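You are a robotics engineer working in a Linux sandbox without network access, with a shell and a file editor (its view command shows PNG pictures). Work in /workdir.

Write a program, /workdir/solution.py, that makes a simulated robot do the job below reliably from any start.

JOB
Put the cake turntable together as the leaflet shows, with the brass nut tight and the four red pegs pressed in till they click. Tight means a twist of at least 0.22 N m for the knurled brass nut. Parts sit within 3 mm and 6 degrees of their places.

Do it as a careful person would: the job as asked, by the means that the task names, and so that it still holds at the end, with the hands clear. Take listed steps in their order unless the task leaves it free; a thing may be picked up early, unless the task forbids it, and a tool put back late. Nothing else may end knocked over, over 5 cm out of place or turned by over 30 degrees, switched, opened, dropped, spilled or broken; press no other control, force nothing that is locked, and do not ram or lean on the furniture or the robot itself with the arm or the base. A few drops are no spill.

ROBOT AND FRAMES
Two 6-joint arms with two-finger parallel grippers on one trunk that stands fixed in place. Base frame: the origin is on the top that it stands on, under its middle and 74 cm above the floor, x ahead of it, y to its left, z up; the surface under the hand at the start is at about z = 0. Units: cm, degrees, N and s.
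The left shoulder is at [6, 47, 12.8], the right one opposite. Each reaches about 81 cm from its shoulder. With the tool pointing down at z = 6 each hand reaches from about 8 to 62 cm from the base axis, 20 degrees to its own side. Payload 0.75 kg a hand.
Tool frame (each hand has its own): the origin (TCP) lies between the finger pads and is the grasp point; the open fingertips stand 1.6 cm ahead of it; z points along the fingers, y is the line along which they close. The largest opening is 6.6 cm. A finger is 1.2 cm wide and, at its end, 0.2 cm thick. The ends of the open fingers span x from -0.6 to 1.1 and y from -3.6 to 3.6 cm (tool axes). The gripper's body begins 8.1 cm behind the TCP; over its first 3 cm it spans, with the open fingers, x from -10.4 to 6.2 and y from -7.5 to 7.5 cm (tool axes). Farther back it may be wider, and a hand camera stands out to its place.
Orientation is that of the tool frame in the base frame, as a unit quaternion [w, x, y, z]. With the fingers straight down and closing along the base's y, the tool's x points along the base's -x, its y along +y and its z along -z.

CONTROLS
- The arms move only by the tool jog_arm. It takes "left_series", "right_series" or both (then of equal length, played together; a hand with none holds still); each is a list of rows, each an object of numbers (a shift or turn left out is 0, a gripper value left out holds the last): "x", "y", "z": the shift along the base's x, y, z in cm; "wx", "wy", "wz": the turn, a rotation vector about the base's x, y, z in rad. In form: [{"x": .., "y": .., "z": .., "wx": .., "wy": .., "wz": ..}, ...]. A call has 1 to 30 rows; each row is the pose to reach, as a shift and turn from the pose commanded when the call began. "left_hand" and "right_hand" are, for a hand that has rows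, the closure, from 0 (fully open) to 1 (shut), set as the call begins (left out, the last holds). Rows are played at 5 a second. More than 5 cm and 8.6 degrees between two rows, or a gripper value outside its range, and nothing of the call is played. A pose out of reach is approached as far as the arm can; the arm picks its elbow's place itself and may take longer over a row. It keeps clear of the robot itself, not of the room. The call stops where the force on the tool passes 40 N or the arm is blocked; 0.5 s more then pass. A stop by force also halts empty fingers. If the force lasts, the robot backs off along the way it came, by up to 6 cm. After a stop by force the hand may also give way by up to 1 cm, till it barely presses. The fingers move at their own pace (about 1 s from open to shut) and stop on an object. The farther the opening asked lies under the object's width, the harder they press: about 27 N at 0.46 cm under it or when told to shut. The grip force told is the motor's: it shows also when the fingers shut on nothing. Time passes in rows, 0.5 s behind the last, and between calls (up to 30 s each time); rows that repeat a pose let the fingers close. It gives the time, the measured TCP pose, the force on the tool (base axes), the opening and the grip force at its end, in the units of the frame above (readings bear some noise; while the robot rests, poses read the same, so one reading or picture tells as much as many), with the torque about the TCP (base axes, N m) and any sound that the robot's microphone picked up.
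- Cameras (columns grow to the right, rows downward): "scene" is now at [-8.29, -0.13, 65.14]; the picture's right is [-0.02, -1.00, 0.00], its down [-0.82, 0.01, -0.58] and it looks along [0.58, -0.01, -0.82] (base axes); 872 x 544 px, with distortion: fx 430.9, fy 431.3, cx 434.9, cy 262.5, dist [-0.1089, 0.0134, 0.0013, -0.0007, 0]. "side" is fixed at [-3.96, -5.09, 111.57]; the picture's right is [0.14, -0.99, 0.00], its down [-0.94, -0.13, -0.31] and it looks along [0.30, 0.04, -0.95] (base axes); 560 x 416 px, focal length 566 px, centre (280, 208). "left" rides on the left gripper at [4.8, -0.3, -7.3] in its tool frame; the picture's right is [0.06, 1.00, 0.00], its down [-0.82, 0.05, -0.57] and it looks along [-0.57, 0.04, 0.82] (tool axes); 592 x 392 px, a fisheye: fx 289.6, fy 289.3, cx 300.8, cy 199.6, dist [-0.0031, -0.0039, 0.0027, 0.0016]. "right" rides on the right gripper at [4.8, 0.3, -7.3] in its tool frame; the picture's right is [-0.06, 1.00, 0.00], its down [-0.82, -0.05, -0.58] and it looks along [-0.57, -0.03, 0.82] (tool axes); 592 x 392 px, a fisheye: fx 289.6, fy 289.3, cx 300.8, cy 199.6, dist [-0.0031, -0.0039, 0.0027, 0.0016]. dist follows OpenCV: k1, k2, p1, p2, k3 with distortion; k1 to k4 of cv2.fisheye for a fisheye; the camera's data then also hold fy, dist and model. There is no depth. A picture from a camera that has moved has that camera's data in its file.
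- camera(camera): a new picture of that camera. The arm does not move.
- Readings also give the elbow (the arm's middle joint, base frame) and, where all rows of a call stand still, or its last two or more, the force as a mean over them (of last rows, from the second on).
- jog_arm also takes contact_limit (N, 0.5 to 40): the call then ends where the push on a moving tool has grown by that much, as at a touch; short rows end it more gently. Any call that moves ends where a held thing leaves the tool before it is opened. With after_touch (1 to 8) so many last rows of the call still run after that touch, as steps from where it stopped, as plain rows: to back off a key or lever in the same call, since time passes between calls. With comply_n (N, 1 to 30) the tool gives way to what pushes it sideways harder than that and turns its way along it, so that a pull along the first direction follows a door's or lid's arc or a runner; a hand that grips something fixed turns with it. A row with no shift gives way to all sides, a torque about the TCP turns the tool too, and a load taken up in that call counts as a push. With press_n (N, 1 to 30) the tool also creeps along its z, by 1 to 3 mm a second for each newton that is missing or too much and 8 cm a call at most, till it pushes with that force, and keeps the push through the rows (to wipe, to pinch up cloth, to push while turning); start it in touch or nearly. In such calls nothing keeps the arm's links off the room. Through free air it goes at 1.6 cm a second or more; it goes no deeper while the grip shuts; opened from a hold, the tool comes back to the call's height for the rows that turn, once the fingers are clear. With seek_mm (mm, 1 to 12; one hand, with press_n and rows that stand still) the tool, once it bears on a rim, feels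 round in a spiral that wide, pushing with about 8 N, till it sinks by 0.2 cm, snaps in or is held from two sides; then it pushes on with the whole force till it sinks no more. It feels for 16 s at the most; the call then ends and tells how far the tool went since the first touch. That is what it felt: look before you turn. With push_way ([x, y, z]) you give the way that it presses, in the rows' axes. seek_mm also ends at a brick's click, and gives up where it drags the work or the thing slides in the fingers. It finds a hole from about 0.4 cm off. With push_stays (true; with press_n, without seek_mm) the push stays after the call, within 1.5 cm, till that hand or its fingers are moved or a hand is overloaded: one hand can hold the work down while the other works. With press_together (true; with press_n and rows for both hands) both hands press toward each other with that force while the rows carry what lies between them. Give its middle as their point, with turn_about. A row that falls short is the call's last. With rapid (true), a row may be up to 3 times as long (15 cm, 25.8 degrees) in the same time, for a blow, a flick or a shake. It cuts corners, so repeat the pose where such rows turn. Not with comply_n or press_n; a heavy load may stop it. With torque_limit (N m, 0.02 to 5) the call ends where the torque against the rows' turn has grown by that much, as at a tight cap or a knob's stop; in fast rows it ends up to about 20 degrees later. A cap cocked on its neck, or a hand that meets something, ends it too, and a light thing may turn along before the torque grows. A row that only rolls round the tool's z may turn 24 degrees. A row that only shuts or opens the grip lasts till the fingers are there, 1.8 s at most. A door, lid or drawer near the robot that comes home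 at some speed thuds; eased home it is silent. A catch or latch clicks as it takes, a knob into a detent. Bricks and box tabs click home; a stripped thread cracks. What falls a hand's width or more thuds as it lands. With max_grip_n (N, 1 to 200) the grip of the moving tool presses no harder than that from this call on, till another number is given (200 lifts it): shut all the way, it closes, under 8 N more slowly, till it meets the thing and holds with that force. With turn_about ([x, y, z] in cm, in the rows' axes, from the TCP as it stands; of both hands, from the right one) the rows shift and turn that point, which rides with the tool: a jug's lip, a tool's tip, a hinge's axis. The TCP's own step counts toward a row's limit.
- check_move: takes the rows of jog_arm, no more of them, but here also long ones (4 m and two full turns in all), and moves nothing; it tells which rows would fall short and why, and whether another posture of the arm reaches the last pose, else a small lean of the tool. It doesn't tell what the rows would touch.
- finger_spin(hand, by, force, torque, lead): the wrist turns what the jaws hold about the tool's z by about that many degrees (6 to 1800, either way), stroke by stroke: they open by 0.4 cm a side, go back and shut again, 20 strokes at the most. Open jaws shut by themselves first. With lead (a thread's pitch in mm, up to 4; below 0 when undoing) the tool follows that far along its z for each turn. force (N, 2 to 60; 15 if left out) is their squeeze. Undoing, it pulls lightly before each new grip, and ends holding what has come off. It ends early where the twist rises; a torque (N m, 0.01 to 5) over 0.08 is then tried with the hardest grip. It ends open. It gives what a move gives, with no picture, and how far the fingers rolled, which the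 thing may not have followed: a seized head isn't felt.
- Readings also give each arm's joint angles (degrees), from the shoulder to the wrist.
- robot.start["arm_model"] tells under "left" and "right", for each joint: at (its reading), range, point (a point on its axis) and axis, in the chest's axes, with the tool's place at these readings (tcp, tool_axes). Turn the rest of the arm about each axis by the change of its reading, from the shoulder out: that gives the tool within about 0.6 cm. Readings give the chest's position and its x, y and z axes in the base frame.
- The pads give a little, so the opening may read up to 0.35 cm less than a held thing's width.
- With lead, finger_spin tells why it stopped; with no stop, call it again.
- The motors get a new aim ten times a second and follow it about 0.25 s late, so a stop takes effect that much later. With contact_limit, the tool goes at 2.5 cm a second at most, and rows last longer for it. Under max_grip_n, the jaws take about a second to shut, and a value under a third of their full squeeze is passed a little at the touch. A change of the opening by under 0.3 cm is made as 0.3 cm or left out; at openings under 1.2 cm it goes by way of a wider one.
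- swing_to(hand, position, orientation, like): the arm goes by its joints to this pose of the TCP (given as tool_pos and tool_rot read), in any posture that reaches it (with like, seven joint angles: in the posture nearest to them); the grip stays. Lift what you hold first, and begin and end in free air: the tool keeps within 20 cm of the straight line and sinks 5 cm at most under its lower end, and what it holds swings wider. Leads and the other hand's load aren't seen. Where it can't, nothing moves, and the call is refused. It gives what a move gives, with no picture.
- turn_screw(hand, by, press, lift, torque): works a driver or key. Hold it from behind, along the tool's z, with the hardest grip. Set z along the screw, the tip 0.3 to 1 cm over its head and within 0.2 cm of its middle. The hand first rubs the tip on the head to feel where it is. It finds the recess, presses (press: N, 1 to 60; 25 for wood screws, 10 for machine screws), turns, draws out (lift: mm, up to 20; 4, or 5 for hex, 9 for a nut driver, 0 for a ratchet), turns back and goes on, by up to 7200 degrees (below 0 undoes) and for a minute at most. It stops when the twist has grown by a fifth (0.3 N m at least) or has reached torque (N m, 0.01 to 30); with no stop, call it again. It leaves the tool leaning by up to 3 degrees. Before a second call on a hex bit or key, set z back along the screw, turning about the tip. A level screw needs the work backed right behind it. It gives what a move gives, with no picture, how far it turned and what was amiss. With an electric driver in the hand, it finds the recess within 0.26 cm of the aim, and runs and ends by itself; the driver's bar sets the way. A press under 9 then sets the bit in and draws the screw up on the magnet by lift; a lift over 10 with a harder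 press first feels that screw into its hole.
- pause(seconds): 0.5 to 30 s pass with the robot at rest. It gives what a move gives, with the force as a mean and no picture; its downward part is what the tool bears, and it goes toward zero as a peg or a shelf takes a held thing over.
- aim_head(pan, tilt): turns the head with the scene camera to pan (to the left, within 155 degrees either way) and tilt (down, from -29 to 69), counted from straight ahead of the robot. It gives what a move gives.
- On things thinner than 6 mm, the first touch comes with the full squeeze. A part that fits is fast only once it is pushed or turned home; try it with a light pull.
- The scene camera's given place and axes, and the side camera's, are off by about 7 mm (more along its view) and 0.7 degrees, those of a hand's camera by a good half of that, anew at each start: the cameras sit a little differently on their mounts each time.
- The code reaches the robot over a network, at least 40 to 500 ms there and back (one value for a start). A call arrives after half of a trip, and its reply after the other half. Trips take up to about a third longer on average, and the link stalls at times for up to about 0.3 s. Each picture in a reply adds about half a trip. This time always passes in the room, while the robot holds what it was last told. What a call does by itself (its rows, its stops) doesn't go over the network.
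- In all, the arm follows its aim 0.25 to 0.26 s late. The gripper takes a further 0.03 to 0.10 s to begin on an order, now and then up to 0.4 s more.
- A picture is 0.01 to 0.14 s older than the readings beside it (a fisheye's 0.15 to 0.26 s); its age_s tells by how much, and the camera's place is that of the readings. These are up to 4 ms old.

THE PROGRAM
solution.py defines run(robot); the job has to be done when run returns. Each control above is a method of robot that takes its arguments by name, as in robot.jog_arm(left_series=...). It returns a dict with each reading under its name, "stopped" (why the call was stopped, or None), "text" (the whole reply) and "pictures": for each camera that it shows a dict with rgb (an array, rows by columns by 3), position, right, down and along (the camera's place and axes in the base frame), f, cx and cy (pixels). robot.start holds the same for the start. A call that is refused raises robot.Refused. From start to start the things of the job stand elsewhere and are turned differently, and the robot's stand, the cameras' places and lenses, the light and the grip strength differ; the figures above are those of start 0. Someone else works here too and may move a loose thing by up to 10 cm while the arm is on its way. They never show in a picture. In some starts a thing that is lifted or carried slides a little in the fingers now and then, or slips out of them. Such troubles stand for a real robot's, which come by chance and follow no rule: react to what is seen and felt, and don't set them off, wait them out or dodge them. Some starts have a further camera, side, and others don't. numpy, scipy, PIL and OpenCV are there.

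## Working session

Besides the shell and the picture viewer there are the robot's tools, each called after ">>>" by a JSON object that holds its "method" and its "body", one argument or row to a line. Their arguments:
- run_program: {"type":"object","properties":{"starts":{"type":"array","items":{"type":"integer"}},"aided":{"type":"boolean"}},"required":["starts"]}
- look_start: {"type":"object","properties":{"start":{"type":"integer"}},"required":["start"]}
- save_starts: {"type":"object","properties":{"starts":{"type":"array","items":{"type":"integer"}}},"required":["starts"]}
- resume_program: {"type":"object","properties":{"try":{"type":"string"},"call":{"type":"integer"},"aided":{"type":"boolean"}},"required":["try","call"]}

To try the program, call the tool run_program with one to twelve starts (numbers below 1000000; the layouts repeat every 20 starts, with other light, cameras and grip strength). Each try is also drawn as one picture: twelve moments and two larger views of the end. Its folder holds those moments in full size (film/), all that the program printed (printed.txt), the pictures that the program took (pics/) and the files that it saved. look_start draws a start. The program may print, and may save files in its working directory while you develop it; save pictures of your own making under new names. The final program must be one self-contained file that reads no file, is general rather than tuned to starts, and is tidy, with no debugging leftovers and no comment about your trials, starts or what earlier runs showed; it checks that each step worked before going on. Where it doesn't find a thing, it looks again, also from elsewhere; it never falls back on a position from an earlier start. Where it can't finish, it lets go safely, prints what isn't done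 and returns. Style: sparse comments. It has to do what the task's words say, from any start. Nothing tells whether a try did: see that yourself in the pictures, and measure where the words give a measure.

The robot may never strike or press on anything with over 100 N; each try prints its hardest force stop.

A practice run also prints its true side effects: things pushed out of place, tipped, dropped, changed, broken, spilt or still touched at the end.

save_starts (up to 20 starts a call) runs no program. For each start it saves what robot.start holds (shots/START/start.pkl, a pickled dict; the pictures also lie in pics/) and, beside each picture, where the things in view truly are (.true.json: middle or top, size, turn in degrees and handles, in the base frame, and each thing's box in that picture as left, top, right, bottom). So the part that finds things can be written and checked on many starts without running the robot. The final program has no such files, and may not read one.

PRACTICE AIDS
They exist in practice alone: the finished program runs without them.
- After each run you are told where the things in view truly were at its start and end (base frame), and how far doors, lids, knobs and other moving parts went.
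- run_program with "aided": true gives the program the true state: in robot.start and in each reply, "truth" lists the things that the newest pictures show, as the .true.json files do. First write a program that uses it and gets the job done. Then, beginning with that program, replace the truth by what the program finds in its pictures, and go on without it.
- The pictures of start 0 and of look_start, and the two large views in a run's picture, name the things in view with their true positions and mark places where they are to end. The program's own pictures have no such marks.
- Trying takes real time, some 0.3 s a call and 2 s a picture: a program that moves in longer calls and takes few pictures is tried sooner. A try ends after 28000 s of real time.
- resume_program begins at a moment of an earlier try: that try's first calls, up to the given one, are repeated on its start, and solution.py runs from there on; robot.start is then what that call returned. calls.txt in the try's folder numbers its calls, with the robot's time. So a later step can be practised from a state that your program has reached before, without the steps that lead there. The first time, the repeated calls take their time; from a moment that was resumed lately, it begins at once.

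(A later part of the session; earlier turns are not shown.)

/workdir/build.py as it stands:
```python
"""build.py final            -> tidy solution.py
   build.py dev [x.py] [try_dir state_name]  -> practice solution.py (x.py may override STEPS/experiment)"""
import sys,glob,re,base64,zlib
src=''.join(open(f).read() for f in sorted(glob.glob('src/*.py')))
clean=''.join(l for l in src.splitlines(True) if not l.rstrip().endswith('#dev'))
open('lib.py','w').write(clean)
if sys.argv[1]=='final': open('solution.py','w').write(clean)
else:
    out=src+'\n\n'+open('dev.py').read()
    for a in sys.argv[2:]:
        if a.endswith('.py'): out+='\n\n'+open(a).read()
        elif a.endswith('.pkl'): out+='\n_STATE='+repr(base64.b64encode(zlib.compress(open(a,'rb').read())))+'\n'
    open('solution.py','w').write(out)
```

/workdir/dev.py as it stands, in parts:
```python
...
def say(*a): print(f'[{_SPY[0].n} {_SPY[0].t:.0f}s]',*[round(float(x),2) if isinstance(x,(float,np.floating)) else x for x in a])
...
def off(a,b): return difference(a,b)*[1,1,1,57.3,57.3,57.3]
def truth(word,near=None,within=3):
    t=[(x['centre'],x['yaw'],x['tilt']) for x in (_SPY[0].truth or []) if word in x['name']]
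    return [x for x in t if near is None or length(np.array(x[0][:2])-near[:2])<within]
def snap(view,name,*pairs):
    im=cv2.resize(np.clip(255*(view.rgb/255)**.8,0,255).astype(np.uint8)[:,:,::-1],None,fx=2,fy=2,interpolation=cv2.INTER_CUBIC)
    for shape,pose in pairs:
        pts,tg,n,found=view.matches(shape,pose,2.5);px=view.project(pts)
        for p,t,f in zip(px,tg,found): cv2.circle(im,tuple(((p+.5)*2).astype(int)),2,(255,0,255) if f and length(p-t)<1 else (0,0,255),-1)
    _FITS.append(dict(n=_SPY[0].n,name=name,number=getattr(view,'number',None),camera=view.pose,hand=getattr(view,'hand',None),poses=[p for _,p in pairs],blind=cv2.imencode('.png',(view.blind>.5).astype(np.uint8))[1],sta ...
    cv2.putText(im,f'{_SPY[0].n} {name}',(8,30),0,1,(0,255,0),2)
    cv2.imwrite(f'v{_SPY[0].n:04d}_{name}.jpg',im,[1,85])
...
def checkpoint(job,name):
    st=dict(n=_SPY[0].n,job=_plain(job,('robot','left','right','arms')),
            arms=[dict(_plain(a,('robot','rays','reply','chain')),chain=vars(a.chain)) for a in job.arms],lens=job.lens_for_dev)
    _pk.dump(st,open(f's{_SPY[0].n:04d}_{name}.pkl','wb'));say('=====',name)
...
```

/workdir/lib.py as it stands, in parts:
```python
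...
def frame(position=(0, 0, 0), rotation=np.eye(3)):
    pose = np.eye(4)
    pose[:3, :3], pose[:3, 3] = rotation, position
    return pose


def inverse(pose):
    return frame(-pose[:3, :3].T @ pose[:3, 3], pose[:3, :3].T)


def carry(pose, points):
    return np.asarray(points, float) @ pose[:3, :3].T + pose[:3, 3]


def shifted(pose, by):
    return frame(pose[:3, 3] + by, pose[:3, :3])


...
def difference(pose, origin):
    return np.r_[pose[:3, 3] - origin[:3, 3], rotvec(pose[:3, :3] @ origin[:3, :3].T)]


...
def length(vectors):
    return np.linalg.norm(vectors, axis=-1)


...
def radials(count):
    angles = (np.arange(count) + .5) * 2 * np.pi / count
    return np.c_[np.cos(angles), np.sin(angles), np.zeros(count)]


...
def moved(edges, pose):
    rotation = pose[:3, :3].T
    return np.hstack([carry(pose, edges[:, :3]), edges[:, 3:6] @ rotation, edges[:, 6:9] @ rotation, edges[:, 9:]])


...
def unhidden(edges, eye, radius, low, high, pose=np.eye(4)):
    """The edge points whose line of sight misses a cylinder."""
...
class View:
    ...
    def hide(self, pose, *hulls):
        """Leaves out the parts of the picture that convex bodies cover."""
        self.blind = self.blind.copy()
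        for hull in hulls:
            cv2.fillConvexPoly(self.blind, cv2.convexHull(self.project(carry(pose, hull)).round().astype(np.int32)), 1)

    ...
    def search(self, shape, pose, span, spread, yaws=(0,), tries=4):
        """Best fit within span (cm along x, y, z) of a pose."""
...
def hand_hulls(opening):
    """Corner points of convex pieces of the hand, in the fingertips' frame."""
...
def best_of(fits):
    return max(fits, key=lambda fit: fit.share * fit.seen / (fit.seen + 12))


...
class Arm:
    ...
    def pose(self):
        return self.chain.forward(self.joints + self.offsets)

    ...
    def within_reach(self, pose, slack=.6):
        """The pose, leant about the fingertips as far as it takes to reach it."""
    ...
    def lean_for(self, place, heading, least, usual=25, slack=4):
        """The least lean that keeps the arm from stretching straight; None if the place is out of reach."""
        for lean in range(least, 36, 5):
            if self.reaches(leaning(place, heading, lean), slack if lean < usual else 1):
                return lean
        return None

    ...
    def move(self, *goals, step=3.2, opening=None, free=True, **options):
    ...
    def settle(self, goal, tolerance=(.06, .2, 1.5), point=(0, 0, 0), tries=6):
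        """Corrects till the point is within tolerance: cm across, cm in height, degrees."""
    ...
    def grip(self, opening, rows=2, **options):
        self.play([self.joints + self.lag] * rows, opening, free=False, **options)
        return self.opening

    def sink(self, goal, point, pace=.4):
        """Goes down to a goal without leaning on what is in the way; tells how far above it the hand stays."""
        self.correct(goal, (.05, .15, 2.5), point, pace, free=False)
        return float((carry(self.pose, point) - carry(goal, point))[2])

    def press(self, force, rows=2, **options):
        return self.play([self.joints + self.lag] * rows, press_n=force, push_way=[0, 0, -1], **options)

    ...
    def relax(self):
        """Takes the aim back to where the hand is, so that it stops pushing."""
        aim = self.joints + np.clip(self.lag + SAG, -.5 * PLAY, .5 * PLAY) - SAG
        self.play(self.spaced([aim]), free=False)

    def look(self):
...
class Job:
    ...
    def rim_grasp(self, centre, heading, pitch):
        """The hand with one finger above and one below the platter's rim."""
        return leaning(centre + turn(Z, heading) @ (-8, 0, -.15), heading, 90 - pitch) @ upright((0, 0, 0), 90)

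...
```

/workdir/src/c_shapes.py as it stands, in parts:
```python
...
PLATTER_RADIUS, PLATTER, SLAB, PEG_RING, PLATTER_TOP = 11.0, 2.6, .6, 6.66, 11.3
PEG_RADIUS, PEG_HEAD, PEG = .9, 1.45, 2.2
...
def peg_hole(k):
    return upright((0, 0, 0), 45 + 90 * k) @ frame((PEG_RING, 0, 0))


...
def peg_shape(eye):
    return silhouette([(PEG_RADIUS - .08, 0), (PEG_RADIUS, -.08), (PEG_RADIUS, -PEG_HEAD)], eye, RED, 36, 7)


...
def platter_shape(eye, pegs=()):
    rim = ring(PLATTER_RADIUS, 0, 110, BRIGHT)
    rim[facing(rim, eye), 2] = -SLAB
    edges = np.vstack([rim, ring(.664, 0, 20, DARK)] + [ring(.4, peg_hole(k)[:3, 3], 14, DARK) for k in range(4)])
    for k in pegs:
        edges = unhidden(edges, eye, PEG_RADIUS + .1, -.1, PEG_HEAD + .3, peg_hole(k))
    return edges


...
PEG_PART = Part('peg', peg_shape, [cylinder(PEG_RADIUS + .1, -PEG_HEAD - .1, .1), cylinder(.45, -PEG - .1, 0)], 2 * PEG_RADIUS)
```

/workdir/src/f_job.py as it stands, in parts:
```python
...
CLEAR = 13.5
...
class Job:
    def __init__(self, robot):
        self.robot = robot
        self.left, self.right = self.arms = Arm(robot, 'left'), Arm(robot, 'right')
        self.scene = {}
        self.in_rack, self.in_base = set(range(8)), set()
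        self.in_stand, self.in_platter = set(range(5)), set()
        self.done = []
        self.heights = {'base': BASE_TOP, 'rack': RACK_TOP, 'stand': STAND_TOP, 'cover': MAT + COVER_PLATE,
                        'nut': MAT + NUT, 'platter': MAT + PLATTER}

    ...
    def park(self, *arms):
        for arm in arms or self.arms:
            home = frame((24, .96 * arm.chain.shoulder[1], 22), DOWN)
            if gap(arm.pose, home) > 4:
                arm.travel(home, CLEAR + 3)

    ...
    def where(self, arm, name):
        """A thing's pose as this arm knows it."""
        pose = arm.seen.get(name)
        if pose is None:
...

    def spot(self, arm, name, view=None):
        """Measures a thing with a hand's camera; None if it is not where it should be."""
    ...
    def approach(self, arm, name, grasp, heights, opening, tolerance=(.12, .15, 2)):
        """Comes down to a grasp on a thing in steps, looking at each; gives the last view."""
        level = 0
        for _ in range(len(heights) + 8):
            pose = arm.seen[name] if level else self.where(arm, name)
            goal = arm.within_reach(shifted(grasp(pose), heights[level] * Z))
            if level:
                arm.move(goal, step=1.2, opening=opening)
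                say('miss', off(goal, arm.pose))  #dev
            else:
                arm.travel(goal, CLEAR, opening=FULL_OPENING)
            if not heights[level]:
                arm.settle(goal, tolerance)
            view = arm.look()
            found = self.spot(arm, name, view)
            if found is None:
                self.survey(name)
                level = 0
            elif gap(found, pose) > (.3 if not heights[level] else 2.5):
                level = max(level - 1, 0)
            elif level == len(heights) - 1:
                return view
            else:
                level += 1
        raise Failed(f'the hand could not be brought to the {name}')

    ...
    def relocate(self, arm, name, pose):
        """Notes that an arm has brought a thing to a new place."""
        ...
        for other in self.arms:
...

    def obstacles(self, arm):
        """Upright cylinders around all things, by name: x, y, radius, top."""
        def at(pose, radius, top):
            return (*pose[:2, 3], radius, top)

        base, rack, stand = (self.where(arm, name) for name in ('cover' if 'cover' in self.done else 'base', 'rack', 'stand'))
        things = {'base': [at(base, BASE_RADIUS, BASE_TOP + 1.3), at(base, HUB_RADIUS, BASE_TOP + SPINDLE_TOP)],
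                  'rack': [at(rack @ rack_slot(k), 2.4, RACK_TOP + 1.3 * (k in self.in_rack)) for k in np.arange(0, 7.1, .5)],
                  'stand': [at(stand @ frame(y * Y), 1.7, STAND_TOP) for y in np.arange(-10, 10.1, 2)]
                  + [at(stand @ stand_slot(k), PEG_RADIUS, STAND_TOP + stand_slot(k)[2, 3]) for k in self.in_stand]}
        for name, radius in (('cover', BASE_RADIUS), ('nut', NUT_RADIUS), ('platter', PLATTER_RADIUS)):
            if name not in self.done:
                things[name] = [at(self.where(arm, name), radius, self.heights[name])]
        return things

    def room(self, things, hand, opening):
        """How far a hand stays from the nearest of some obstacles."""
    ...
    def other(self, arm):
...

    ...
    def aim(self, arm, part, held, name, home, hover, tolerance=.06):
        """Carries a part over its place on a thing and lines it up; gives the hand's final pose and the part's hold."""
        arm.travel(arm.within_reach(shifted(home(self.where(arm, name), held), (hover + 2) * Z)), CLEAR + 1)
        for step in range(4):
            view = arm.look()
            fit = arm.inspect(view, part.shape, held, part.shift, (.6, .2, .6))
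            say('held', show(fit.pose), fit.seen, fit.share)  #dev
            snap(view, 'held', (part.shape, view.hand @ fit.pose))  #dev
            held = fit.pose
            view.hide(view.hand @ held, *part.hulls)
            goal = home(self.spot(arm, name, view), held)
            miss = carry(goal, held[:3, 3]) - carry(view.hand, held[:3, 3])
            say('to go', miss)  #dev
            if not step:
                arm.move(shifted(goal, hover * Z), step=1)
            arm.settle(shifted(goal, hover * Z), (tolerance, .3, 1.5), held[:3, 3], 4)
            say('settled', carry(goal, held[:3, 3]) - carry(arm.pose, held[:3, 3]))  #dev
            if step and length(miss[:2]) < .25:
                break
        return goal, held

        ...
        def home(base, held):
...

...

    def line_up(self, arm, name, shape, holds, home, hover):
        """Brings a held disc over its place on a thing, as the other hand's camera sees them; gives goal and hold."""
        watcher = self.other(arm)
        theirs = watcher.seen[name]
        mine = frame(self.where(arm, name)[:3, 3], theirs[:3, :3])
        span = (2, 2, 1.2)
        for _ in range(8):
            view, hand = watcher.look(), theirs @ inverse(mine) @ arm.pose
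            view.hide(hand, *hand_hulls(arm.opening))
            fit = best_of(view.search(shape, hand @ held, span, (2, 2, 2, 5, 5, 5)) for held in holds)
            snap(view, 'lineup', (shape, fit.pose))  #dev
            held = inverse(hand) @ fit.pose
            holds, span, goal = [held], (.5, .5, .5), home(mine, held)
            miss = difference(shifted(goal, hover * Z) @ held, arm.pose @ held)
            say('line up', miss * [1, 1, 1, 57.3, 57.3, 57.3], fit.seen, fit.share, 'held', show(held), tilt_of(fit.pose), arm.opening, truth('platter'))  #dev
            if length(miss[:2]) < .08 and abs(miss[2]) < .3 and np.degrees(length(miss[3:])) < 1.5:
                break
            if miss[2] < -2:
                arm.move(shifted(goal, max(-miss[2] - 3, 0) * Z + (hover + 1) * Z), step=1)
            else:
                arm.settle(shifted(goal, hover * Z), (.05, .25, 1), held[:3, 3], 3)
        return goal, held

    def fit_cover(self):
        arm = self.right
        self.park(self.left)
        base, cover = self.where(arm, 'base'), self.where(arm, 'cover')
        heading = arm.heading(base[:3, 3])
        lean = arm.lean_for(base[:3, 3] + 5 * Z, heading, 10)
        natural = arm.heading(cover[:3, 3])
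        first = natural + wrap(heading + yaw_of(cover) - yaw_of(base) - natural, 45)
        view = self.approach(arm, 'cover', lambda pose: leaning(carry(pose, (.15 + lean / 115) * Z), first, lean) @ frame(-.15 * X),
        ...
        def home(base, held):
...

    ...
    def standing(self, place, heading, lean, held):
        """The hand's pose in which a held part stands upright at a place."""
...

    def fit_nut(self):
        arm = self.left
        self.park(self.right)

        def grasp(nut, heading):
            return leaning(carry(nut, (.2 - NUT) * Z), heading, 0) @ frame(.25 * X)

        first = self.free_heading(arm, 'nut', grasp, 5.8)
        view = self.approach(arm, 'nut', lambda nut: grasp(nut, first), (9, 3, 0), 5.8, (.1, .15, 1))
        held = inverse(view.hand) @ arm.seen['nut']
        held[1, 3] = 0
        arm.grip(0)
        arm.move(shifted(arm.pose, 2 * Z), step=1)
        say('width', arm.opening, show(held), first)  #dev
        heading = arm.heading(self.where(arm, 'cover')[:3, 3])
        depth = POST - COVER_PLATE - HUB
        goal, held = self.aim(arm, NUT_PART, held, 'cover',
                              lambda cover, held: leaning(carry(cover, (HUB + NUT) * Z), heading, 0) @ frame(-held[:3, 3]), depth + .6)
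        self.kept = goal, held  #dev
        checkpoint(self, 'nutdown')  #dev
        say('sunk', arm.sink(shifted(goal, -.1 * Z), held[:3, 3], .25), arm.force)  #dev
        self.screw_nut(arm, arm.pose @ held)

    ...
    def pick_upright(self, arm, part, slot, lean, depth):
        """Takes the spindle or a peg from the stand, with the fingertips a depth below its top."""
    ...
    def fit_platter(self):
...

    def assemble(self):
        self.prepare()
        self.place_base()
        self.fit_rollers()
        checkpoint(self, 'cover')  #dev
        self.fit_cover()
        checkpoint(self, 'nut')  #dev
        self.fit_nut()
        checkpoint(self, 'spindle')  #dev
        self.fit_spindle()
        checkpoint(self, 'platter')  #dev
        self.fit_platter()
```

```bash
cd /workdir && python3 - <<'E'
p='src/c_shapes.py';s=open(p).read()
s=s.replace('''    for k in pegs:
        edges = unhidden(edges, eye, PEG_RADIUS + .1, -.1, PEG_HEAD + .3, peg_hole(k))
    return edges
''','''    seats = [peg_hole(k) @ frame(PEG_HEAD * Z) for k in pegs]
    for seat in seats:
        edges = unhidden(edges, eye, PEG_RADIUS + .1, -PEG_HEAD - .1, .3, seat)
    return np.vstack([edges] + [moved(peg_shape(carry(inverse(seat), eye)), seat)[::2] for seat in seats])
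''')
open(p,'w').write(s)
p='src/f_job.py';s=open(p).read()
s=s.replace('''    def assemble(self):''','''    def fit_peg(self, k):
        arm = self.left
        hole = (self.where(arm, 'platter') @ peg_hole(k))[:3, 3]
        heading = arm.heading(hole)
        lean = arm.lean_for(hole + 4 * Z, heading, 15)
        held = self.pick_upright(arm, PEG_PART, max(self.in_stand), lean, .95)
        goal, held = self.aim(arm, PEG_PART, held, 'platter',
                              lambda platter, held: self.standing(carry(platter @ peg_hole(k), PEG_HEAD * Z), heading, lean, held),
                              PEG - PEG_HEAD + .6, .04)
        self.kept = goal, held  #dev
        checkpoint(self, f'pegdown{k}')  #dev
        point = carry(held, -PEG * Z)
        say('sunk', arm.sink(goal, point, .25), carry(goal, point) - carry(arm.pose, point), arm.force)  #dev
        for force in (6, 10, 15, 20, 25, 30):
            arm.press(force, 5)
            arm.look()  #dev
            say('press', force, carry(goal, point) - carry(arm.pose, point), arm.force, truth('peg', hole, 2))  #dev
            if 'click' in arm.reply['text']:
                break
        arm.relax()
        arm.grip(3.3)
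        arm.move(arm.within_reach(shifted(arm.pose, 3 * Z)), step=1.5)
        self.in_platter.add(k)
        self.spot(arm, 'platter')
        say(truth('peg', hole, 2), truth('platter'), truth('base'))  #dev

    def fit_pegs(self):
        self.park(self.right)
        for k in range(4):
            self.fit_peg(k)

    def assemble(self):''')
s=s.replace("CLEAR + 3)","self.clear + 3)").replace("CLEAR + 1)","self.clear + 1)").replace(", CLEAR,",", self.clear,").replace(", CLEAR)",", self.clear)")
s=s.replace("        self.done = []\n","        self.done = []\n        self.clear = CLEAR\n")
s=s.replace('''            if name not in self.done:
                things[name] = [at(self.where(arm, name), radius, self.heights[name])]
''','''            if name not in self.done:
                things[name] = [at(self.where(arm, name), radius, self.heights[name])]
        if 'platter' in self.done:
            things['base'].append(at(base, PLATTER_RADIUS, PLATTER_TOP + PEG_HEAD))
''')
open(p,'w').write(s)
E
cat > x2.py <<'E'
def experiment(job):
    job.clear=16
    job.done.append('platter');job.heights['platter']=PLATTER_TOP
    arm=job.left
    goal,held=job.kept
    say('sunk', arm.sink(shifted(goal, -.1 * Z), held[:3, 3], .25), arm.force)
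    say('sunk', arm.sink(shifted(goal, -.1 * Z), held[:3, 3], .25), arm.force)
    job.right.look();say(truth('platter'))
    arm.relax();arm.grip(2.6);arm.move(arm.pose @ frame(-4.5 * Z), step=1)
    job.park(arm)
    job.relocate(arm,'platter',goal@held)
    checkpoint(job,'pegs')
    job.fit_pegs()
E
python3 build.py dev x2.py runs/017_start5/s0347_platterdown.pkl
```

```text
(no output)
```

>>> {"method": "resume_program", "body": {
  "try": "017_start5",
  "call": 347,
  "aided": true
}}

```text
start 5: the program ran to its end; ended at 665 s after 20 calls; force stops 0; side effects: tt peg0 is still touched; tt peg0 does not stay where it was left; picture: runs/018_start5/film.png
truly, at the start (base frame, cm): turntable base middle [42.2, 3.0, 5.7], turned -90.0 degrees; roller middle [25.0, -4.0, 3.5], turned 0.0 degrees; roller middle [25.0, -8.7, 3.5], turned 0.0 degrees; roller middle [25.0, -13.4, 3.5], turned 0.0 degrees; roller middle [25.0, -18.1, 3.5], turned 0.0 degrees; roller middle [25.0, -22.8, 3.5], turned 0.0 degrees; roller middle [25.0, -27.5, 3.5], turned 0.0 degrees; roller middle [25.0, -32.2, 3.5], turned 0.0 degrees; roller middle [25.0, -36.9, 3.5], turned 0.0 degrees; roller cover middle [42.4, -27.0, 2.1], turned -80.0 degrees; steel spindle middle [24.2, 17.8, 3.7], turned -90.0 degrees; turntable platter middle [41.4, 33.0, 2.7], turned -90.0 degrees; knurled brass nut middle [25.4, 8.5, 2.0], turned -90.0 degrees; stop peg middle [24.2, 36.2, 3.4], turned -90.0 degrees; stop peg middle [24.2, 31.6, 3.4], turned -90.0 degrees; stop peg middle [24.2, 27.0, 3.4], turned -90.0 degrees
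truly, at the end (base frame, cm): turntable base middle [40.0, 6.0, 5.7], turned -81.0 degrees; roller middle [47.1, 7.1, 7.1], turned 9.0 degrees; roller middle [44.2, 11.9, 7.1], turned 55.0 degrees; roller middle [38.8, 13.3, 7.1], turned 100.0 degrees; roller middle [34.1, 10.2, 7.1], turned -36.0 degrees; roller middle [45.9, 1.7, 7.1], turned -36.0 degrees; roller middle [32.8, 4.8, 7.1], turned 10.0 degrees; roller middle [41.2, -1.2, 7.1], turned -81.0 degrees; roller middle [35.7, 0.1, 7.1], turned 54.0 degrees; roller cover middle [39.9, 5.9, 8.1], turned -35.0 degrees; steel spindle middle [40.0, 6.0, 9.3], turned -94.0 degrees; turntable platter middle [42.8, 37.6, 2.7], turned -101.0 degrees; knurled brass nut middle [40.0, 6.0, 9.4], turned -116.0 degrees; stop peg middle [43.8, 11.3, 13.6], turned -86.0 degrees; stop peg middle [24.2, 31.6, 3.4], turned -90.0 degrees; stop peg middle [24.2, 27.0, 3.4], turned -90.0 degrees
[348 625s] sunk -0.67 [ 1.2 -2.8 -5. ]
[349 627s] sunk 0.56 [-2.4 -0.1 -2.2]
[350 627s] [([41.6, 35.3, 2.7], -91.0, 0)]
[355 642s] ===== pegs
[358 650s] left stand [24.34 27.3   3.05] rv[-0.   0.   0.5] 189 0.98 [ 0.  -0.1 -0.4  1.1  0.5 -1. ]
[359 652s] miss [-0.06 -0.05  0.15 -0.33 -0.18 -0.11]
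[360 652s] left stand [24.38 27.21  3.07] rv[0.1 0.1 0.6] 88 0.97 [ 0.  -0.2 -0.3  1.1  0.3 -1. ]
[361 654s] miss [ 0.08  0.12 -0.1   0.1   0.19 -0.24]
[363 656s] left stand [24.33 27.15  3.07] rv[0.1 0.  0.3] 95 1.0 [ 0.  -0.2 -0.3  1.1  0.2 -1. ]
[365 660s] width 1.65 [-0.3   0.   -1.02] rv[ -67.  -151.9    8.9] -47.56
[367 665s] held [-0.28  0.01 -1.14] rv[ -67.3 -152.5    8.4] 24 1.0
[367 665s] left platter [43.38  4.22 12.14] rv[-0.9 -0.5 -0.8] 57 0.46 [ 0.  -0.2 -0.3  1.1  0.2 -1. ]
   _JOB[0]=job;experiment(job)
                ~~~~~~~~~~^^^^^
  File "solution.py", line 1542, in experiment
    job.fit_pegs()
    ~~~~~~~~~~~~^^
  File "solution.py", line 1458, in fit_pegs
    self.fit_peg(k)
    ~~~~~~~~~~~~^^^
  File "solution.py", line 1435, in fit_peg
    goal, held = self.aim(arm, PEG_PART, held, 'platter',
                 ~~~~~~~~^^^^^^^^^^^^^^^^^^^^^^^^^^^^^^^^
                          lambda platter, held: self.standing(carry(platter @ peg_hole(k), PEG_HEAD * Z), heading, lean, held),
                          ^^^^^^^^^^^^^^^^^^^^^^^^^^^^^^^^^^^^^^^^^^^^^^^^^^^^^^^^^^^^^^^^^^^^^^^^^^^^^^^^^^^^^^^^^^^^^^^^^^^^^
                          PEG - PEG_HEAD + .6, .04)
                          ^^^^^^^^^^^^^^^^^^^^^^^^^
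  File "solution.py", line 1125, in aim
    goal = home(self.spot(arm, name, view), held)
  File "solution.py", line 1436, in <lambda>
    lambda platter, held: self.standing(carry(platter @ peg_hole(k), PEG_HEAD * Z), heading, lean, held),
                                              ~~~~~~~~^~~~~~~~~~~~~
ValueError: matmul: Input operand 0 does not have enough dimensions (has 0, gufunc core with signature (n?,k),(k,m?)->(n?,m?) requires 1)
```

View /workdir/runs/018_start5/film.png

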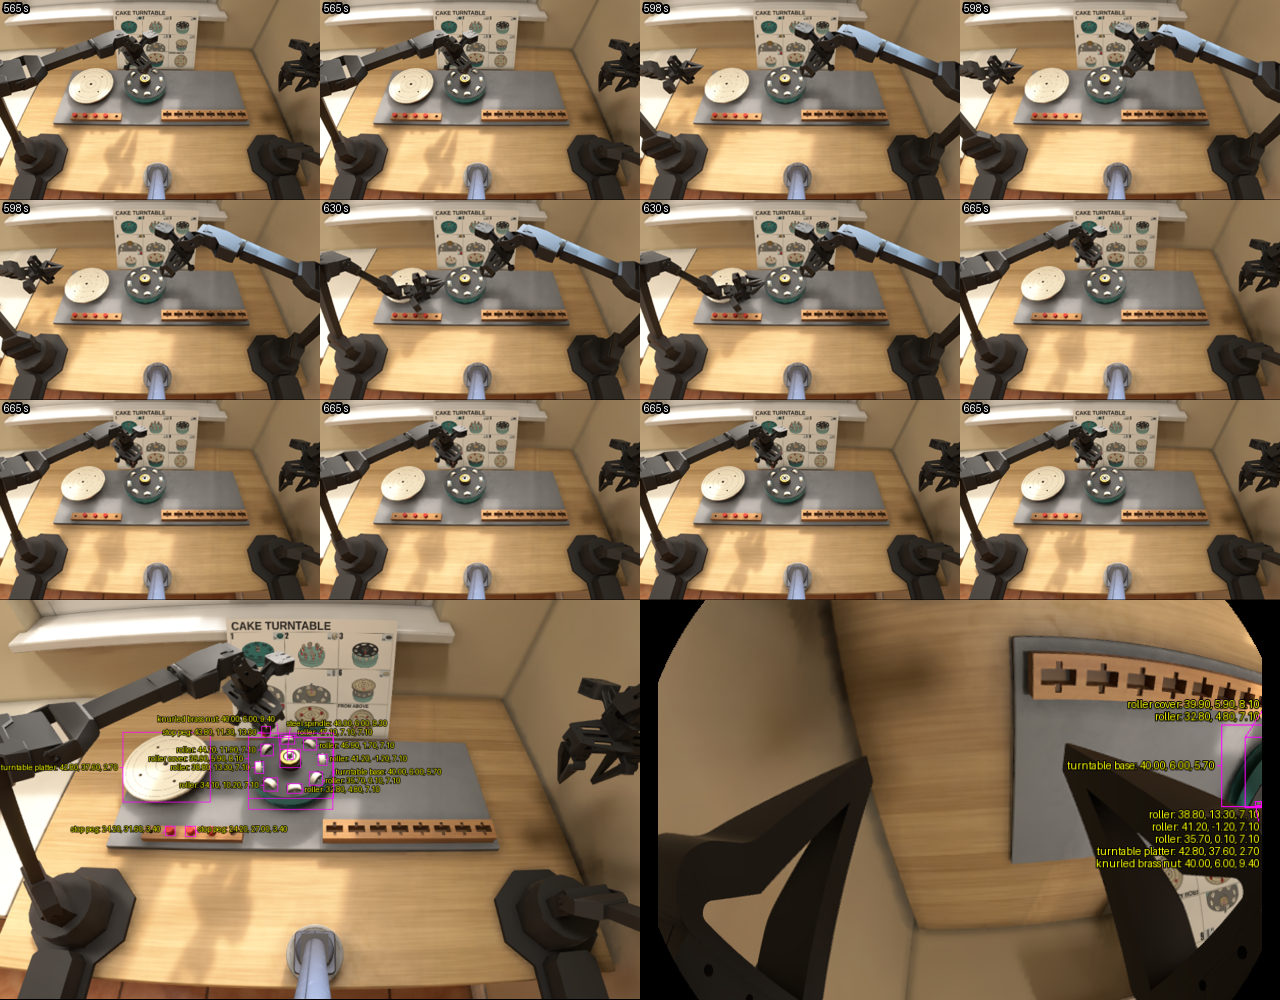

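```bash
cd /workdir && sed -n '314,352p' runs/018_start5/calls.txt | tr '\n' ';' ; echo; sed -n '314,352p' runs/017_start5/calls.txt | tr '\n' ';'; ls runs/018_start5/pics | head -50 | tr '\n' ' '
```

```text
314 564.6 s jog_arm;315 565.0 s camera;316 569.6 s jog_arm;317 573.6 s jog_arm;318 574.0 s camera;319 580.6 s jog_arm;320 583.0 s jog_arm;321 583.4 s camera;322 586.0 s jog_arm;323 586.4 s camera;324 588.6 s jog_arm;325 588.9 s camera;326 591.3 s jog_arm;327 592.9 s jog_arm;328 598.1 s jog_arm;329 598.5 s camera;330 603.3 s jog_arm;331 603.6 s camera;332 606.3 s jog_arm;333 606.6 s camera;334 608.2 s jog_arm;335 608.6 s camera;336 610.5 s jog_arm;337 611.7 s jog_arm;338 613.0 s jog_arm;339 613.4 s camera;340 615.0 s jog_arm;341 616.3 s jog_arm;342 617.6 s jog_arm;343 618.0 s camera;344 619.6 s jog_arm;345 620.8 s jog_arm;346 622.1 s jog_arm;347 622.4 s camera;348 624.9 s jog_arm;349 626.6 s jog_arm;350 627.0 s camera;351 628.2 s jog_arm;352 630.3 s jog_arm;
314 564.6 s jog_arm;315 565.0 s camera;316 569.6 s jog_arm;317 573.6 s jog_arm;318 574.0 s camera;319 580.6 s jog_arm;320 583.0 s jog_arm;321 583.4 s camera;322 586.0 s jog_arm;323 586.4 s camera;324 588.6 s jog_arm;325 588.9 s camera;326 591.3 s jog_arm;327 592.9 s jog_arm;328 598.1 s jog_arm;329 598.4 s camera;330 603.3 s jog_arm;331 603.6 s camera;332 606.3 s jog_arm;333 606.6 s camera;334 608.2 s jog_arm;335 608.6 s camera;336 610.5 s jog_arm;337 611.7 s jog_arm;338 613.0 s jog_arm;339 613.4 s camera;340 615.0 s jog_arm;341 616.3 s jog_arm;342 617.6 s jog_arm;343 618.0 s camera;344 619.5 s jog_arm;345 620.8 s jog_arm;346 622.1 s jog_arm;347 622.4 s camera;348 624.9 s jog_arm;349 625.3 s camera;350 626.7 s jog_arm;351 628.2 s jog_arm;352 630.5 s jog_arm;401_right.json 401_right.png 404_right.json 404_right.png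 413_left.json 413_left.png 415_left.json 415_left.png 418_left.json 418_left.png 423_left.json 423_left.png 
```

```bash
cd /workdir && ls runs/018_start5/film && python3 - <<'E'
import cv2,glob,numpy as np
fs=sorted(glob.glob('runs/018_start5/film/*.png'))
ims=[cv2.resize(cv2.imread(fs[i])[130:380,0:480],None,fx=1.7,fy=1.7,interpolation=cv2.INTER_CUBIC) for i in (0,2,5,7)]
cv2.imwrite('m1.png',np.vstack([np.hstack(ims[:2]),np.hstack(ims[2:])]))
E
```

```text
00_565s.png
01_565s.png
02_598s.png
03_598s.png
04_598s.png
05_630s.png
06_630s.png
07_665s.png
08_665s.png
09_665s.png
10_665s.png
11_665s.png
```

View /workdir/m1.png

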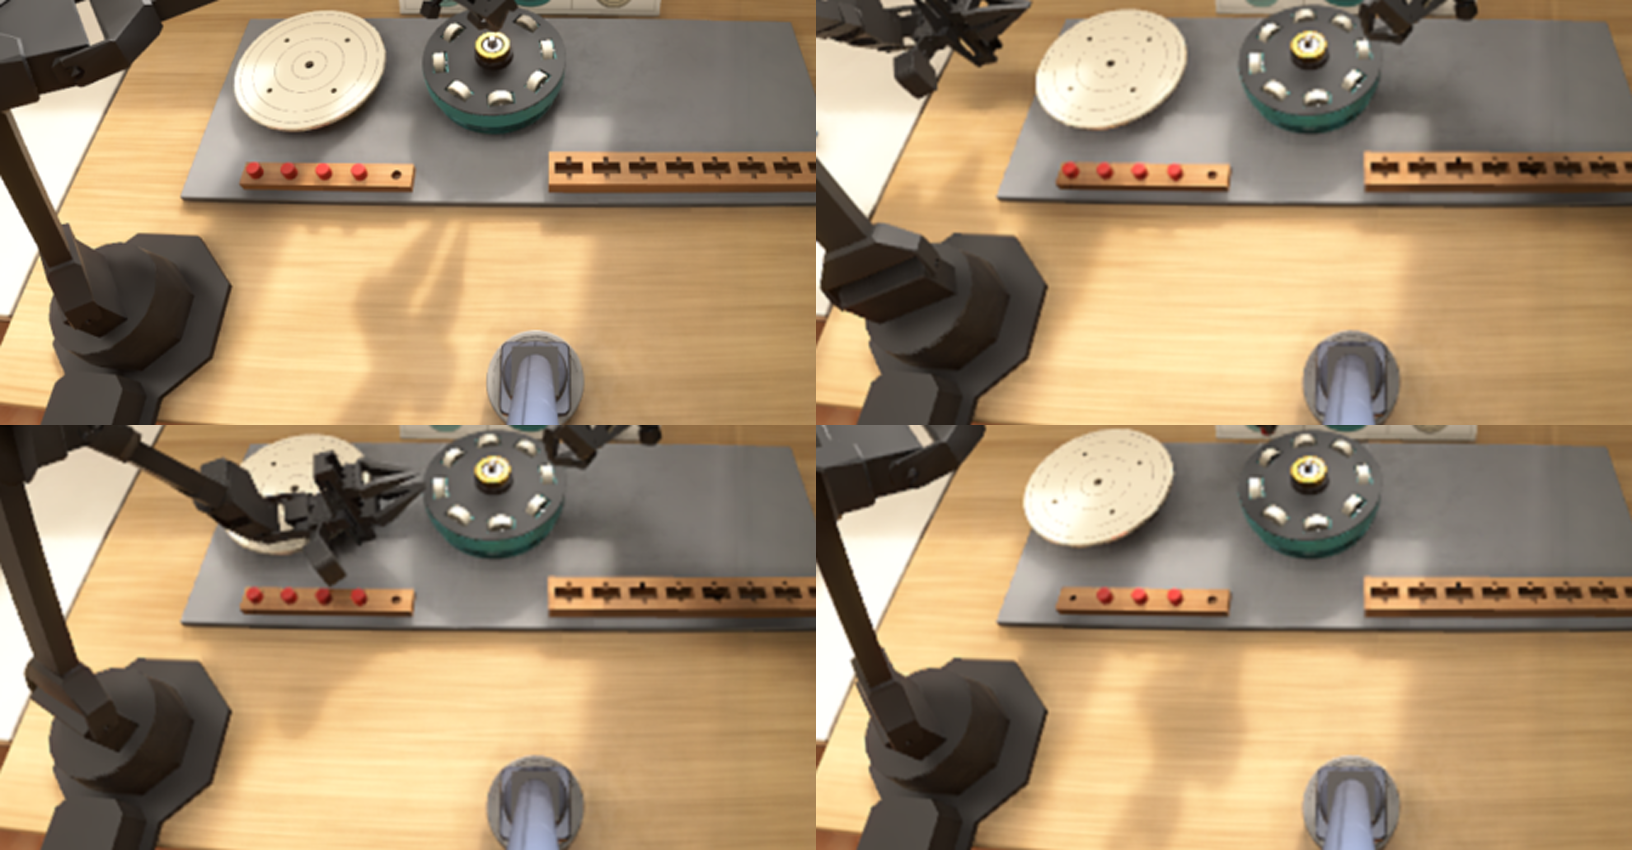

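```bash
cd /workdir && cat > x2.py <<'E'
def experiment(job):
    arm=job.left;heading=-85
    platter=arm.seen['platter']
    def rep(w):
        arm.look();say(w,arm.pose[:3,3],'pitch',np.degrees(np.arcsin(-arm.pose[2,2])),'open',arm.opening,arm.reply['left_grasp_force'],arm.force,arm.reply['left_wrist_torque'],truth('platter'))
    rep('at')
    arm.grip(0);rep('shut')
    for up,pitch in((2,22.5),(4,15),(6,7.5),(8,0),(11,-3),(14,-6)):
        arm.move(job.rim_grasp(platter[:3,3]+up*Z,heading,pitch),step=1);rep(up)
    for k in range(3):
        arm.move(shifted(arm.pose,-3*Z),step=.5);rep('down')
        arm.move(shifted(arm.pose,3*Z),step=.5);rep('up')
    for f in(20,17,14,12,10):
        arm.grip(0,5,max_grip_n=f);rep(f)
        if arm.opening>1.2: break
E
python3 build.py dev x2.py runs/017_start5/s0326_platterpinch.pkl
```

```text
(no output)
```

>>> {"method": "resume_program", "body": {
  "try": "017_start5",
  "call": 326,
  "aided": true
}}

```text
start 5: the program ran to its end; ended at 639 s after 37 calls; force stops 0; side effects: tt platter is still touched; picture: runs/019_start5/film.png
truly, at the start (base frame, cm): turntable base middle [42.2, 3.0, 5.7], turned -90.0 degrees; roller middle [25.0, -4.0, 3.5], turned 0.0 degrees; roller middle [25.0, -8.7, 3.5], turned 0.0 degrees; roller middle [25.0, -13.4, 3.5], turned 0.0 degrees; roller middle [25.0, -18.1, 3.5], turned 0.0 degrees; roller middle [25.0, -22.8, 3.5], turned 0.0 degrees; roller middle [25.0, -27.5, 3.5], turned 0.0 degrees; roller middle [25.0, -32.2, 3.5], turned 0.0 degrees; roller middle [25.0, -36.9, 3.5], turned 0.0 degrees; roller cover middle [42.4, -27.0, 2.1], turned -80.0 degrees; steel spindle middle [24.2, 17.8, 3.7], turned -90.0 degrees; turntable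 platter middle [41.4, 33.0, 2.7], turned -90.0 degrees; knurled brass nut middle [25.4, 8.5, 2.0], turned -90.0 degrees; stop peg middle [24.2, 36.2, 3.4], turned -90.0 degrees; stop peg middle [24.2, 31.6, 3.4], turned -90.0 degrees; stop peg middle [24.2, 27.0, 3.4], turned -90.0 degrees
truly, at the end (base frame, cm): turntable base middle [40.0, 6.0, 5.7], turned -81.0 degrees; roller middle [47.1, 7.1, 7.1], turned 9.0 degrees; roller middle [44.2, 11.9, 7.1], turned 55.0 degrees; roller middle [38.8, 13.3, 7.1], turned 100.0 degrees; roller middle [34.1, 10.2, 7.1], turned -36.0 degrees; roller middle [45.9, 1.7, 7.1], turned -36.0 degrees; roller middle [32.8, 4.8, 7.1], turned 10.0 degrees; roller middle [41.2, -1.2, 7.1], turned -81.0 degrees; roller middle [35.7, 0.1, 7.1], turned 54.0 degrees; roller cover middle [39.9, 5.9, 8.1], turned -35.0 degrees; steel spindle middle [40.0, 6.0, 9.3], turned -94.0 degrees; turntable platter middle [41.5, 34.4, 11.3], turned -91.0 degrees; knurled brass nut middle [40.0, 6.0, 9.4], turned -116.0 degrees; stop peg middle [24.2, 36.2, 3.4], turned -90.0 degrees; stop peg middle [24.2, 31.6, 3.4], turned -90.0 degrees; stop peg middle [24.2, 27.0, 3.4], turned -90.0 degrees
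[327 0s] at [40.84 41.32  3.87] pitch 30.14 open 3.98 0.0 [1.1 2.2 3.8] [-0.17, 0.15, -0.22] [([41.4, 33.0, 2.7], -90.0, 0)]
[329 594s] shut [40.79 41.37  3.72] pitch 29.76 open 1.87 23.5 [-2.3  0.8  4. ] [-0.28, 0.04, -0.02] [([41.4, 32.8, 2.9], -90.0, 2)]
[331 596s] 2 [41.09 41.08  6.07] pitch 22.1 open 1.1 23.4 [-7.1 -5.   3.1] [-0.19, -0.04, 0.06] [([41.5, 32.6, 3.9], -91.0, 9)]
[333 598s] 4 [40.85 41.42  7.57] pitch 15.27 open 0.77 23.0 [-6.4 -4.7  0.5] [0.2, 0.0, 0.11] [([41.4, 33.1, 4.5], -91.0, 14)]
[335 601s] 6 [40.83 41.66  9.57] pitch 8.4 open 0.81 23.0 [-5.  -3.2 -1.5] [0.7, 0.11, 0.05] [([41.5, 33.2, 6.7], -90.0, 12)]
[337 603s] 8 [40.91 41.3  11.92] pitch -0.3 open 0.84 23.5 [-5.3 -2.3 -0.5] [0.68, 0.09, 0.01] [([41.6, 32.6, 10.3], -90.0, 4)]
[339 606s] 11 [40.87 41.35 15.06] pitch -2.83 open 0.84 23.3 [  0.7   1.6 -11.1] [0.7, 0.12, 0.03] [([41.6, 32.6, 13.7], -90.0, 2)]
[341 608s] 14 [40.96 41.43 18.  ] pitch -6.05 open 0.84 23.2 [ 0.7  0.1 -9.5] [0.73, 0.12, 0.04] [([41.7, 32.6, 17.1], -90.0, 1)]
[343 611s] down [40.87 41.31 14.78] pitch -6.21 open 0.84 23.5 [ 2.2  1.4 -0.3] [0.08, -0.02, -0.02] [([41.6, 32.5, 13.9], -90.0, 1)]
[345 614s] up [40.88 41.3  17.83] pitch -6.12 open 0.86 22.9 [  0.9   0.4 -10.2] [0.65, 0.12, 0.13] [([41.6, 32.5, 16.9], -90.0, 1)]
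[347 617s] down [40.81 41.24 14.6 ] pitch -6.28 open 0.86 23.8 [-1.4 -0.4  0.1] [0.19, 0.03, -0.02] [([41.5, 32.4, 13.7], -90.0, 1)]
[349 620s] up [41.01 41.39 17.88] pitch -6.38 open 0.86 23.3 [  0.1  -0.8 -11. ] [0.67, 0.1, 0.07] [([41.7, 32.6, 17.0], -90.0, 1)]
[351 623s] down [40.88 41.25 14.71] pitch -6.04 open 0.86 22.6 [ 0.   0.1 -0.8] [0.11, -0.01, -0.09] [([41.6, 32.4, 13.7], -90.0, 1)]
[353 626s] up [40.91 41.33 17.76] pitch -6.13 open 0.86 23.3 [  0.6  -1.4 -11. ] [0.69, 0.16, 0.09] [([41.7, 32.5, 16.8], -90.0, 1)]
[355 629s] 20 [40.94 41.32 17.83] pitch -6.14 open 0.86 23.0 [  0.9   0.1 -10.1] [0.67, 0.13, 0.05] [([41.7, 32.5, 16.9], -90.0, 1)]
[357 631s] 17 [40.94 41.33 17.94] pitch -6.14 open 0.99 14.5 [-0.9 -1.1 -9.3] [0.61, 0.08, 0.22] [([41.7, 32.6, 16.1], -90.0, 5)]
[359 634s] 14 [40.95 41.34 17.99] pitch -6.05 open 0.99 14.1 [ 0.1 -0.4 -8.7] [0.57, 0.08, 0.22] [([41.7, 32.6, 16.1], -90.0, 5)]
[361 636s] 12 [40.95 41.35 18.02] pitch -6.06 open 1.06 12.9 [  4.9   3.2 -10.9] [0.27, 0.06, -0.26] [([41.7, 32.7, 15.9], -90.0, 6)]
[363 638s] 10 [40.97 41.35 18.07] pitch -6.05 open 1.87 12.6 [ 1.7  1.4 -9.9] [0.57, 0.04, -0.06] [([41.5, 34.4, 11.3], -91.0, 37)]
```

```bash
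cd /workdir && python3 - <<'E'
p='src/f_job.py';s=open(p).read()
a=s.index("    def line_up(");b=s.index("    def fit_cover(")
s=s[:a]+'''    def shared(self, arm, name):
        """A thing's pose for this arm, with the turn that the other hand has seen."""
        return frame(self.where(arm, name)[:3, 3], self.other(arm).seen[name][:3, :3])

    def watched(self, arm, name, shape, holds, span):
        """How a disc sits in a hand, as the other hand's camera sees it above a thing."""
        watcher = self.other(arm)
        view, hand = watcher.look(), watcher.seen[name] @ inverse(self.shared(arm, name)) @ arm.pose
        view.hide(hand, *hand_hulls(arm.opening))
        fit = best_of(view.search(shape, hand @ held, span, (2, 2, 2, 5, 5, 5)) for held in holds)
        snap(view, 'watched', (shape, fit.pose))  #dev
        say('watched', off(fit.pose, watcher.seen[name]), fit.seen, fit.share, arm.opening, truth('platter' if name == 'cover' else 'cover'))  #dev
        return inverse(hand) @ fit.pose

    def line_up(self, arm, name, shape, holds, home, hover):
        """Brings a held disc over its place on a thing; gives the hand's final pose and the disc's hold."""
        for step in range(7):
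            held = self.watched(arm, name, shape, holds, (.5, .5, .5) if step else (2, 2, 1.2))
            holds, goal = [held], home(self.shared(arm, name), held)
            miss = difference(shifted(goal, hover * Z) @ held, arm.pose @ held)
            if length(miss[:2]) < .08 + .015 * step and abs(miss[2]) < .4 and np.degrees(length(miss[3:])) < 2:
                break
            if miss[2] < -2:
                arm.move(shifted(goal, (hover + .8) * Z), step=1)
            else:
                arm.settle(shifted(goal, hover * Z), (.05, .3, 1.5), held[:3, 3], 2)
        return goal, held

'''+s[b:]
a=s.index("        say('sunk', arm.sink(shifted(goal, -.1 * Z), held[:3, 3], .25), arm.force)  #dev\n        view = watcher.look()");b=s.index("    def fit_peg(")
s=s[:a]+'''        seat, lying = carry(goal, held[:3, 3]), held
        for wobble in np.vstack([np.zeros((2, 3)), .15 * radials(6)]):
            arm.sink(shifted(goal, wobble - .15 * Z), held[:3, 3], .25)
            lying = self.watched(arm, 'cover', platter_shape, [lying], (.5, .5, .8))
            miss = seat - carry(arm.pose, lying[:3, 3])
            if miss[2] > -.3:
                break
            goal = shifted(goal, (seat - carry(goal, lying[:3, 3])) * [1, 1, 0])
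        platter = arm.pose @ lying
        arm.relax()
        arm.grip(2.6)
        arm.move(arm.pose @ frame(-5 * Z), step=1)
        self.done.append('platter')
        self.heights['platter'], self.clear = PLATTER_TOP, CLEAR + 2.5
        self.relocate(arm, 'platter', platter)
        self.park(arm)
        self.watched(arm, 'cover', platter_shape, [inverse(arm.pose) @ platter], (.5, .5, .8))

'''+s[b:]
s=s.replace("        self.fit_platter()\n","        self.fit_platter()\n        checkpoint(self, 'pegs')  #dev\n        self.fit_pegs()\n        self.park()\n")
open(p,'w').write(s)
E
cat > x2.py <<'E'
def experiment(job):
    job.clear=CLEAR
    job.fit_platter()
    checkpoint(job,'pegs')
    job.fit_pegs()
E
python3 build.py dev x2.py runs/015_start5/s0315_platter.pkl
```

```text
(no output)
```

>>> {"method": "resume_program", "body": {
  "try": "015_start5",
  "call": 315,
  "aided": true
}}

```text
start 5: the program ran to its end; ended at 824 s after 167 calls; force stops 0; side effects: tt platter is still touched; tt peg3 is still touched; picture: runs/020_start5/film.png
truly, at the start (base frame, cm): turntable base middle [42.2, 3.0, 5.7], turned -90.0 degrees; roller middle [25.0, -4.0, 3.5], turned 0.0 degrees; roller middle [25.0, -8.7, 3.5], turned 0.0 degrees; roller middle [25.0, -13.4, 3.5], turned 0.0 degrees; roller middle [25.0, -18.1, 3.5], turned 0.0 degrees; roller middle [25.0, -22.8, 3.5], turned 0.0 degrees; roller middle [25.0, -27.5, 3.5], turned 0.0 degrees; roller middle [25.0, -32.2, 3.5], turned 0.0 degrees; roller middle [25.0, -36.9, 3.5], turned 0.0 degrees; roller cover middle [42.4, -27.0, 2.1], turned -80.0 degrees; steel spindle middle [24.2, 17.8, 3.7], turned -90.0 degrees; turntable platter middle [41.4, 33.0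, 2.7], turned -90.0 degrees; knurled brass nut middle [25.4, 8.5, 2.0], turned -90.0 degrees; stop peg middle [24.2, 36.2, 3.4], turned -90.0 degrees; stop peg middle [24.2, 31.6, 3.4], turned -90.0 degrees; stop peg middle [24.2, 27.0, 3.4], turned -90.0 degrees
truly, at the end (base frame, cm): turntable base middle [40.0, 5.9, 5.7], turned -81.0 degrees; roller middle [47.3, 7.0, 7.1], turned 9.0 degrees; roller middle [38.8, 13.0, 7.1], turned 99.0 degrees; roller middle [34.2, 10.1, 7.1], turned -36.0 degrees; roller middle [46.0, 1.5, 7.1], turned -36.0 degrees; roller middle [32.9, 4.7, 7.1], turned 9.0 degrees; roller middle [41.2, -1.3, 7.1], turned -81.0 degrees; roller middle [35.8, 0.0, 7.1], turned 54.0 degrees; roller cover middle [40.0, 5.8, 8.1], turned -35.0 degrees; steel spindle middle [40.0, 5.9, 9.3], turned -100.0 degrees; turntable platter middle [40.0, 5.9, 9.9], turned -78.0 degrees; knurled brass nut middle [40.0, 5.9, 9.4], turned -116.0 degrees; stop peg middle [43.6, 11.4, 11.6], turned -78.0 degrees; stop peg middle [34.5, 9.5, 11.6], turned -97.0 degrees; stop peg middle [36.4, 0.3, 11.6], turned -109.0 degrees; stop peg middle [45.5, 2.3, 11.6], turned -91.0 degrees
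[434 759s] ===== pegdown2
[435 761s] sunk 0.6 [-0.07  0.06 -0.6 ] [ 5.1 -8.8  6.8]
[437 763s] press 6 [-0.05  0.07 -0.56] [ 6.  -9.8  8.9] [([36.5, 0.2, 12.1], -100.0, 1)]
[439 765s] press 10 [-0.12  0.14 -0.41] [ 5.8 -8.  13.1] [([36.5, 0.2, 12.0], -100.0, 1)]
   # 440 jog_arm None ['heard: snap']
[441 768s] press 15 [-0.17  0.23 -0.07] [ 1.5 -1.5 11.6] [([36.6, 0.1, 11.6], -100.0, 2)]
[443 770s] press 20 [-0.41  0.41  0.01] [ 4.1 -2.8 22.1] [([36.8, 0.0, 11.6], -100.0, 1)]
[445 773s] press 25 [-0.74  0.62  0.08] [ 5.2 -3.6 27.2] [([37.1, -0.2, 11.6], -99.0, 0)]
[447 775s] press 30 [-0.97  0.74  0.12] [ 4.  -4.3 33.4] [([37.3, -0.3, 11.6], -99.0, 1)]
[451 779s] left platter [40.11  5.85 11.34] rv[ 0.2 -0.1 16.9] 65 0.95 [ 0.   0.5 -0.9  0.8  0.1 -1.2]
[451 779s] [([36.6, 0.1, 11.6], -106.0, 0)] [([39.9, 5.8, 9.9], -75.0, 0)] [([40.0, 5.9, 5.7], -81.0, 0)]
[453 784s] left stand [24.48 26.9   3.04] rv[-0.1  0.1  0.2] 96 1.0 [ 0.   0.6 -0.9  1.1  0.3 -0.6]
[454 786s] miss [ 0.31  0.08  0.23 -0.28 -0.18  0.09]
[455 786s] left stand [24.49 26.85  3.07] rv[0.  0.1 0.1] 89 1.0 [ 0.   0.6 -0.8  1.1  0.2 -0.5]
[456 788s] miss [-0.01  0.08  0.    0.11  0.08  0.29]
[457 788s] left stand [24.48 26.79  3.07] rv[0.1 0.1 0.1] 85 1.0 [ 0.   0.6 -0.8  1.2  0.1 -0.5]
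[459 793s] width 1.65 [-0.29  0.   -0.84] rv[ -62.9 -143.2   14.3] -47.28
[461 798s] held [-0.3   0.   -0.85] rv[ -63.8 -145.1   13.4] 29 0.97
[461 798s] left platter [40.27  5.73 11.3 ] rv[ 0.1 -0.  15.3] 73 0.99 [ 0.   0.5 -0.9  0.9 -0.1 -0.5]
[461 798s] to go [ 0.23 -0.34 -3.05]
[464 802s] settled [-0.02 -0.01 -1.31]
[465 802s] held [-0.29  0.01 -0.84] rv[ -64.  -145.7   13.1] 29 0.93
[465 802s] left platter [40.29  5.73 11.3 ] rv[ 0.   0.  15.2] 55 1.0 [ 0.   0.5 -1.   0.9 -0.1 -0.5]
[465 802s] to go [ 0.06  0.03 -1.33]
[465 802s] settled [-0.02  0.01 -1.32]
[465 802s] ===== pegdown3
[466 805s] sunk 0.66 [-0.16  0.08 -0.66] [ 0.9 -1.1  5.4]
[468 807s] press 6 [-0.23  0.19 -0.53] [ 2.7 -4.  10.2] []
[470 810s] press 10 [-0.25  0.25 -0.32] [ 3.3 -5.7 13.9] []
   # 471 jog_arm None ['heard: snap']
[472 812s] press 15 [-0.25  0.23  0.04] [ 1.3 -0.9 16.6] []
[474 814s] press 20 [-0.27  0.28  0.05] [-2.6  1.1 22.7] []
[476 817s] press 25 [-0.4   0.48  0.2 ] [-2.9  1.  27.1] []
[478 819s] press 30 [-0.42  0.56  0.23] [-4.6  3.4 33.3] []
[482 824s] left platter [40.47  5.74 11.29] rv[ 0.   0.1 12.3] 51 0.75 [ 0.   0.5 -1.   0.9 -0.2 -0.5]
[482 824s] [] [([40.0, 5.9, 9.9], -78.0, 0)] [([40.0, 5.9, 5.7], -81.0, 0)]
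```

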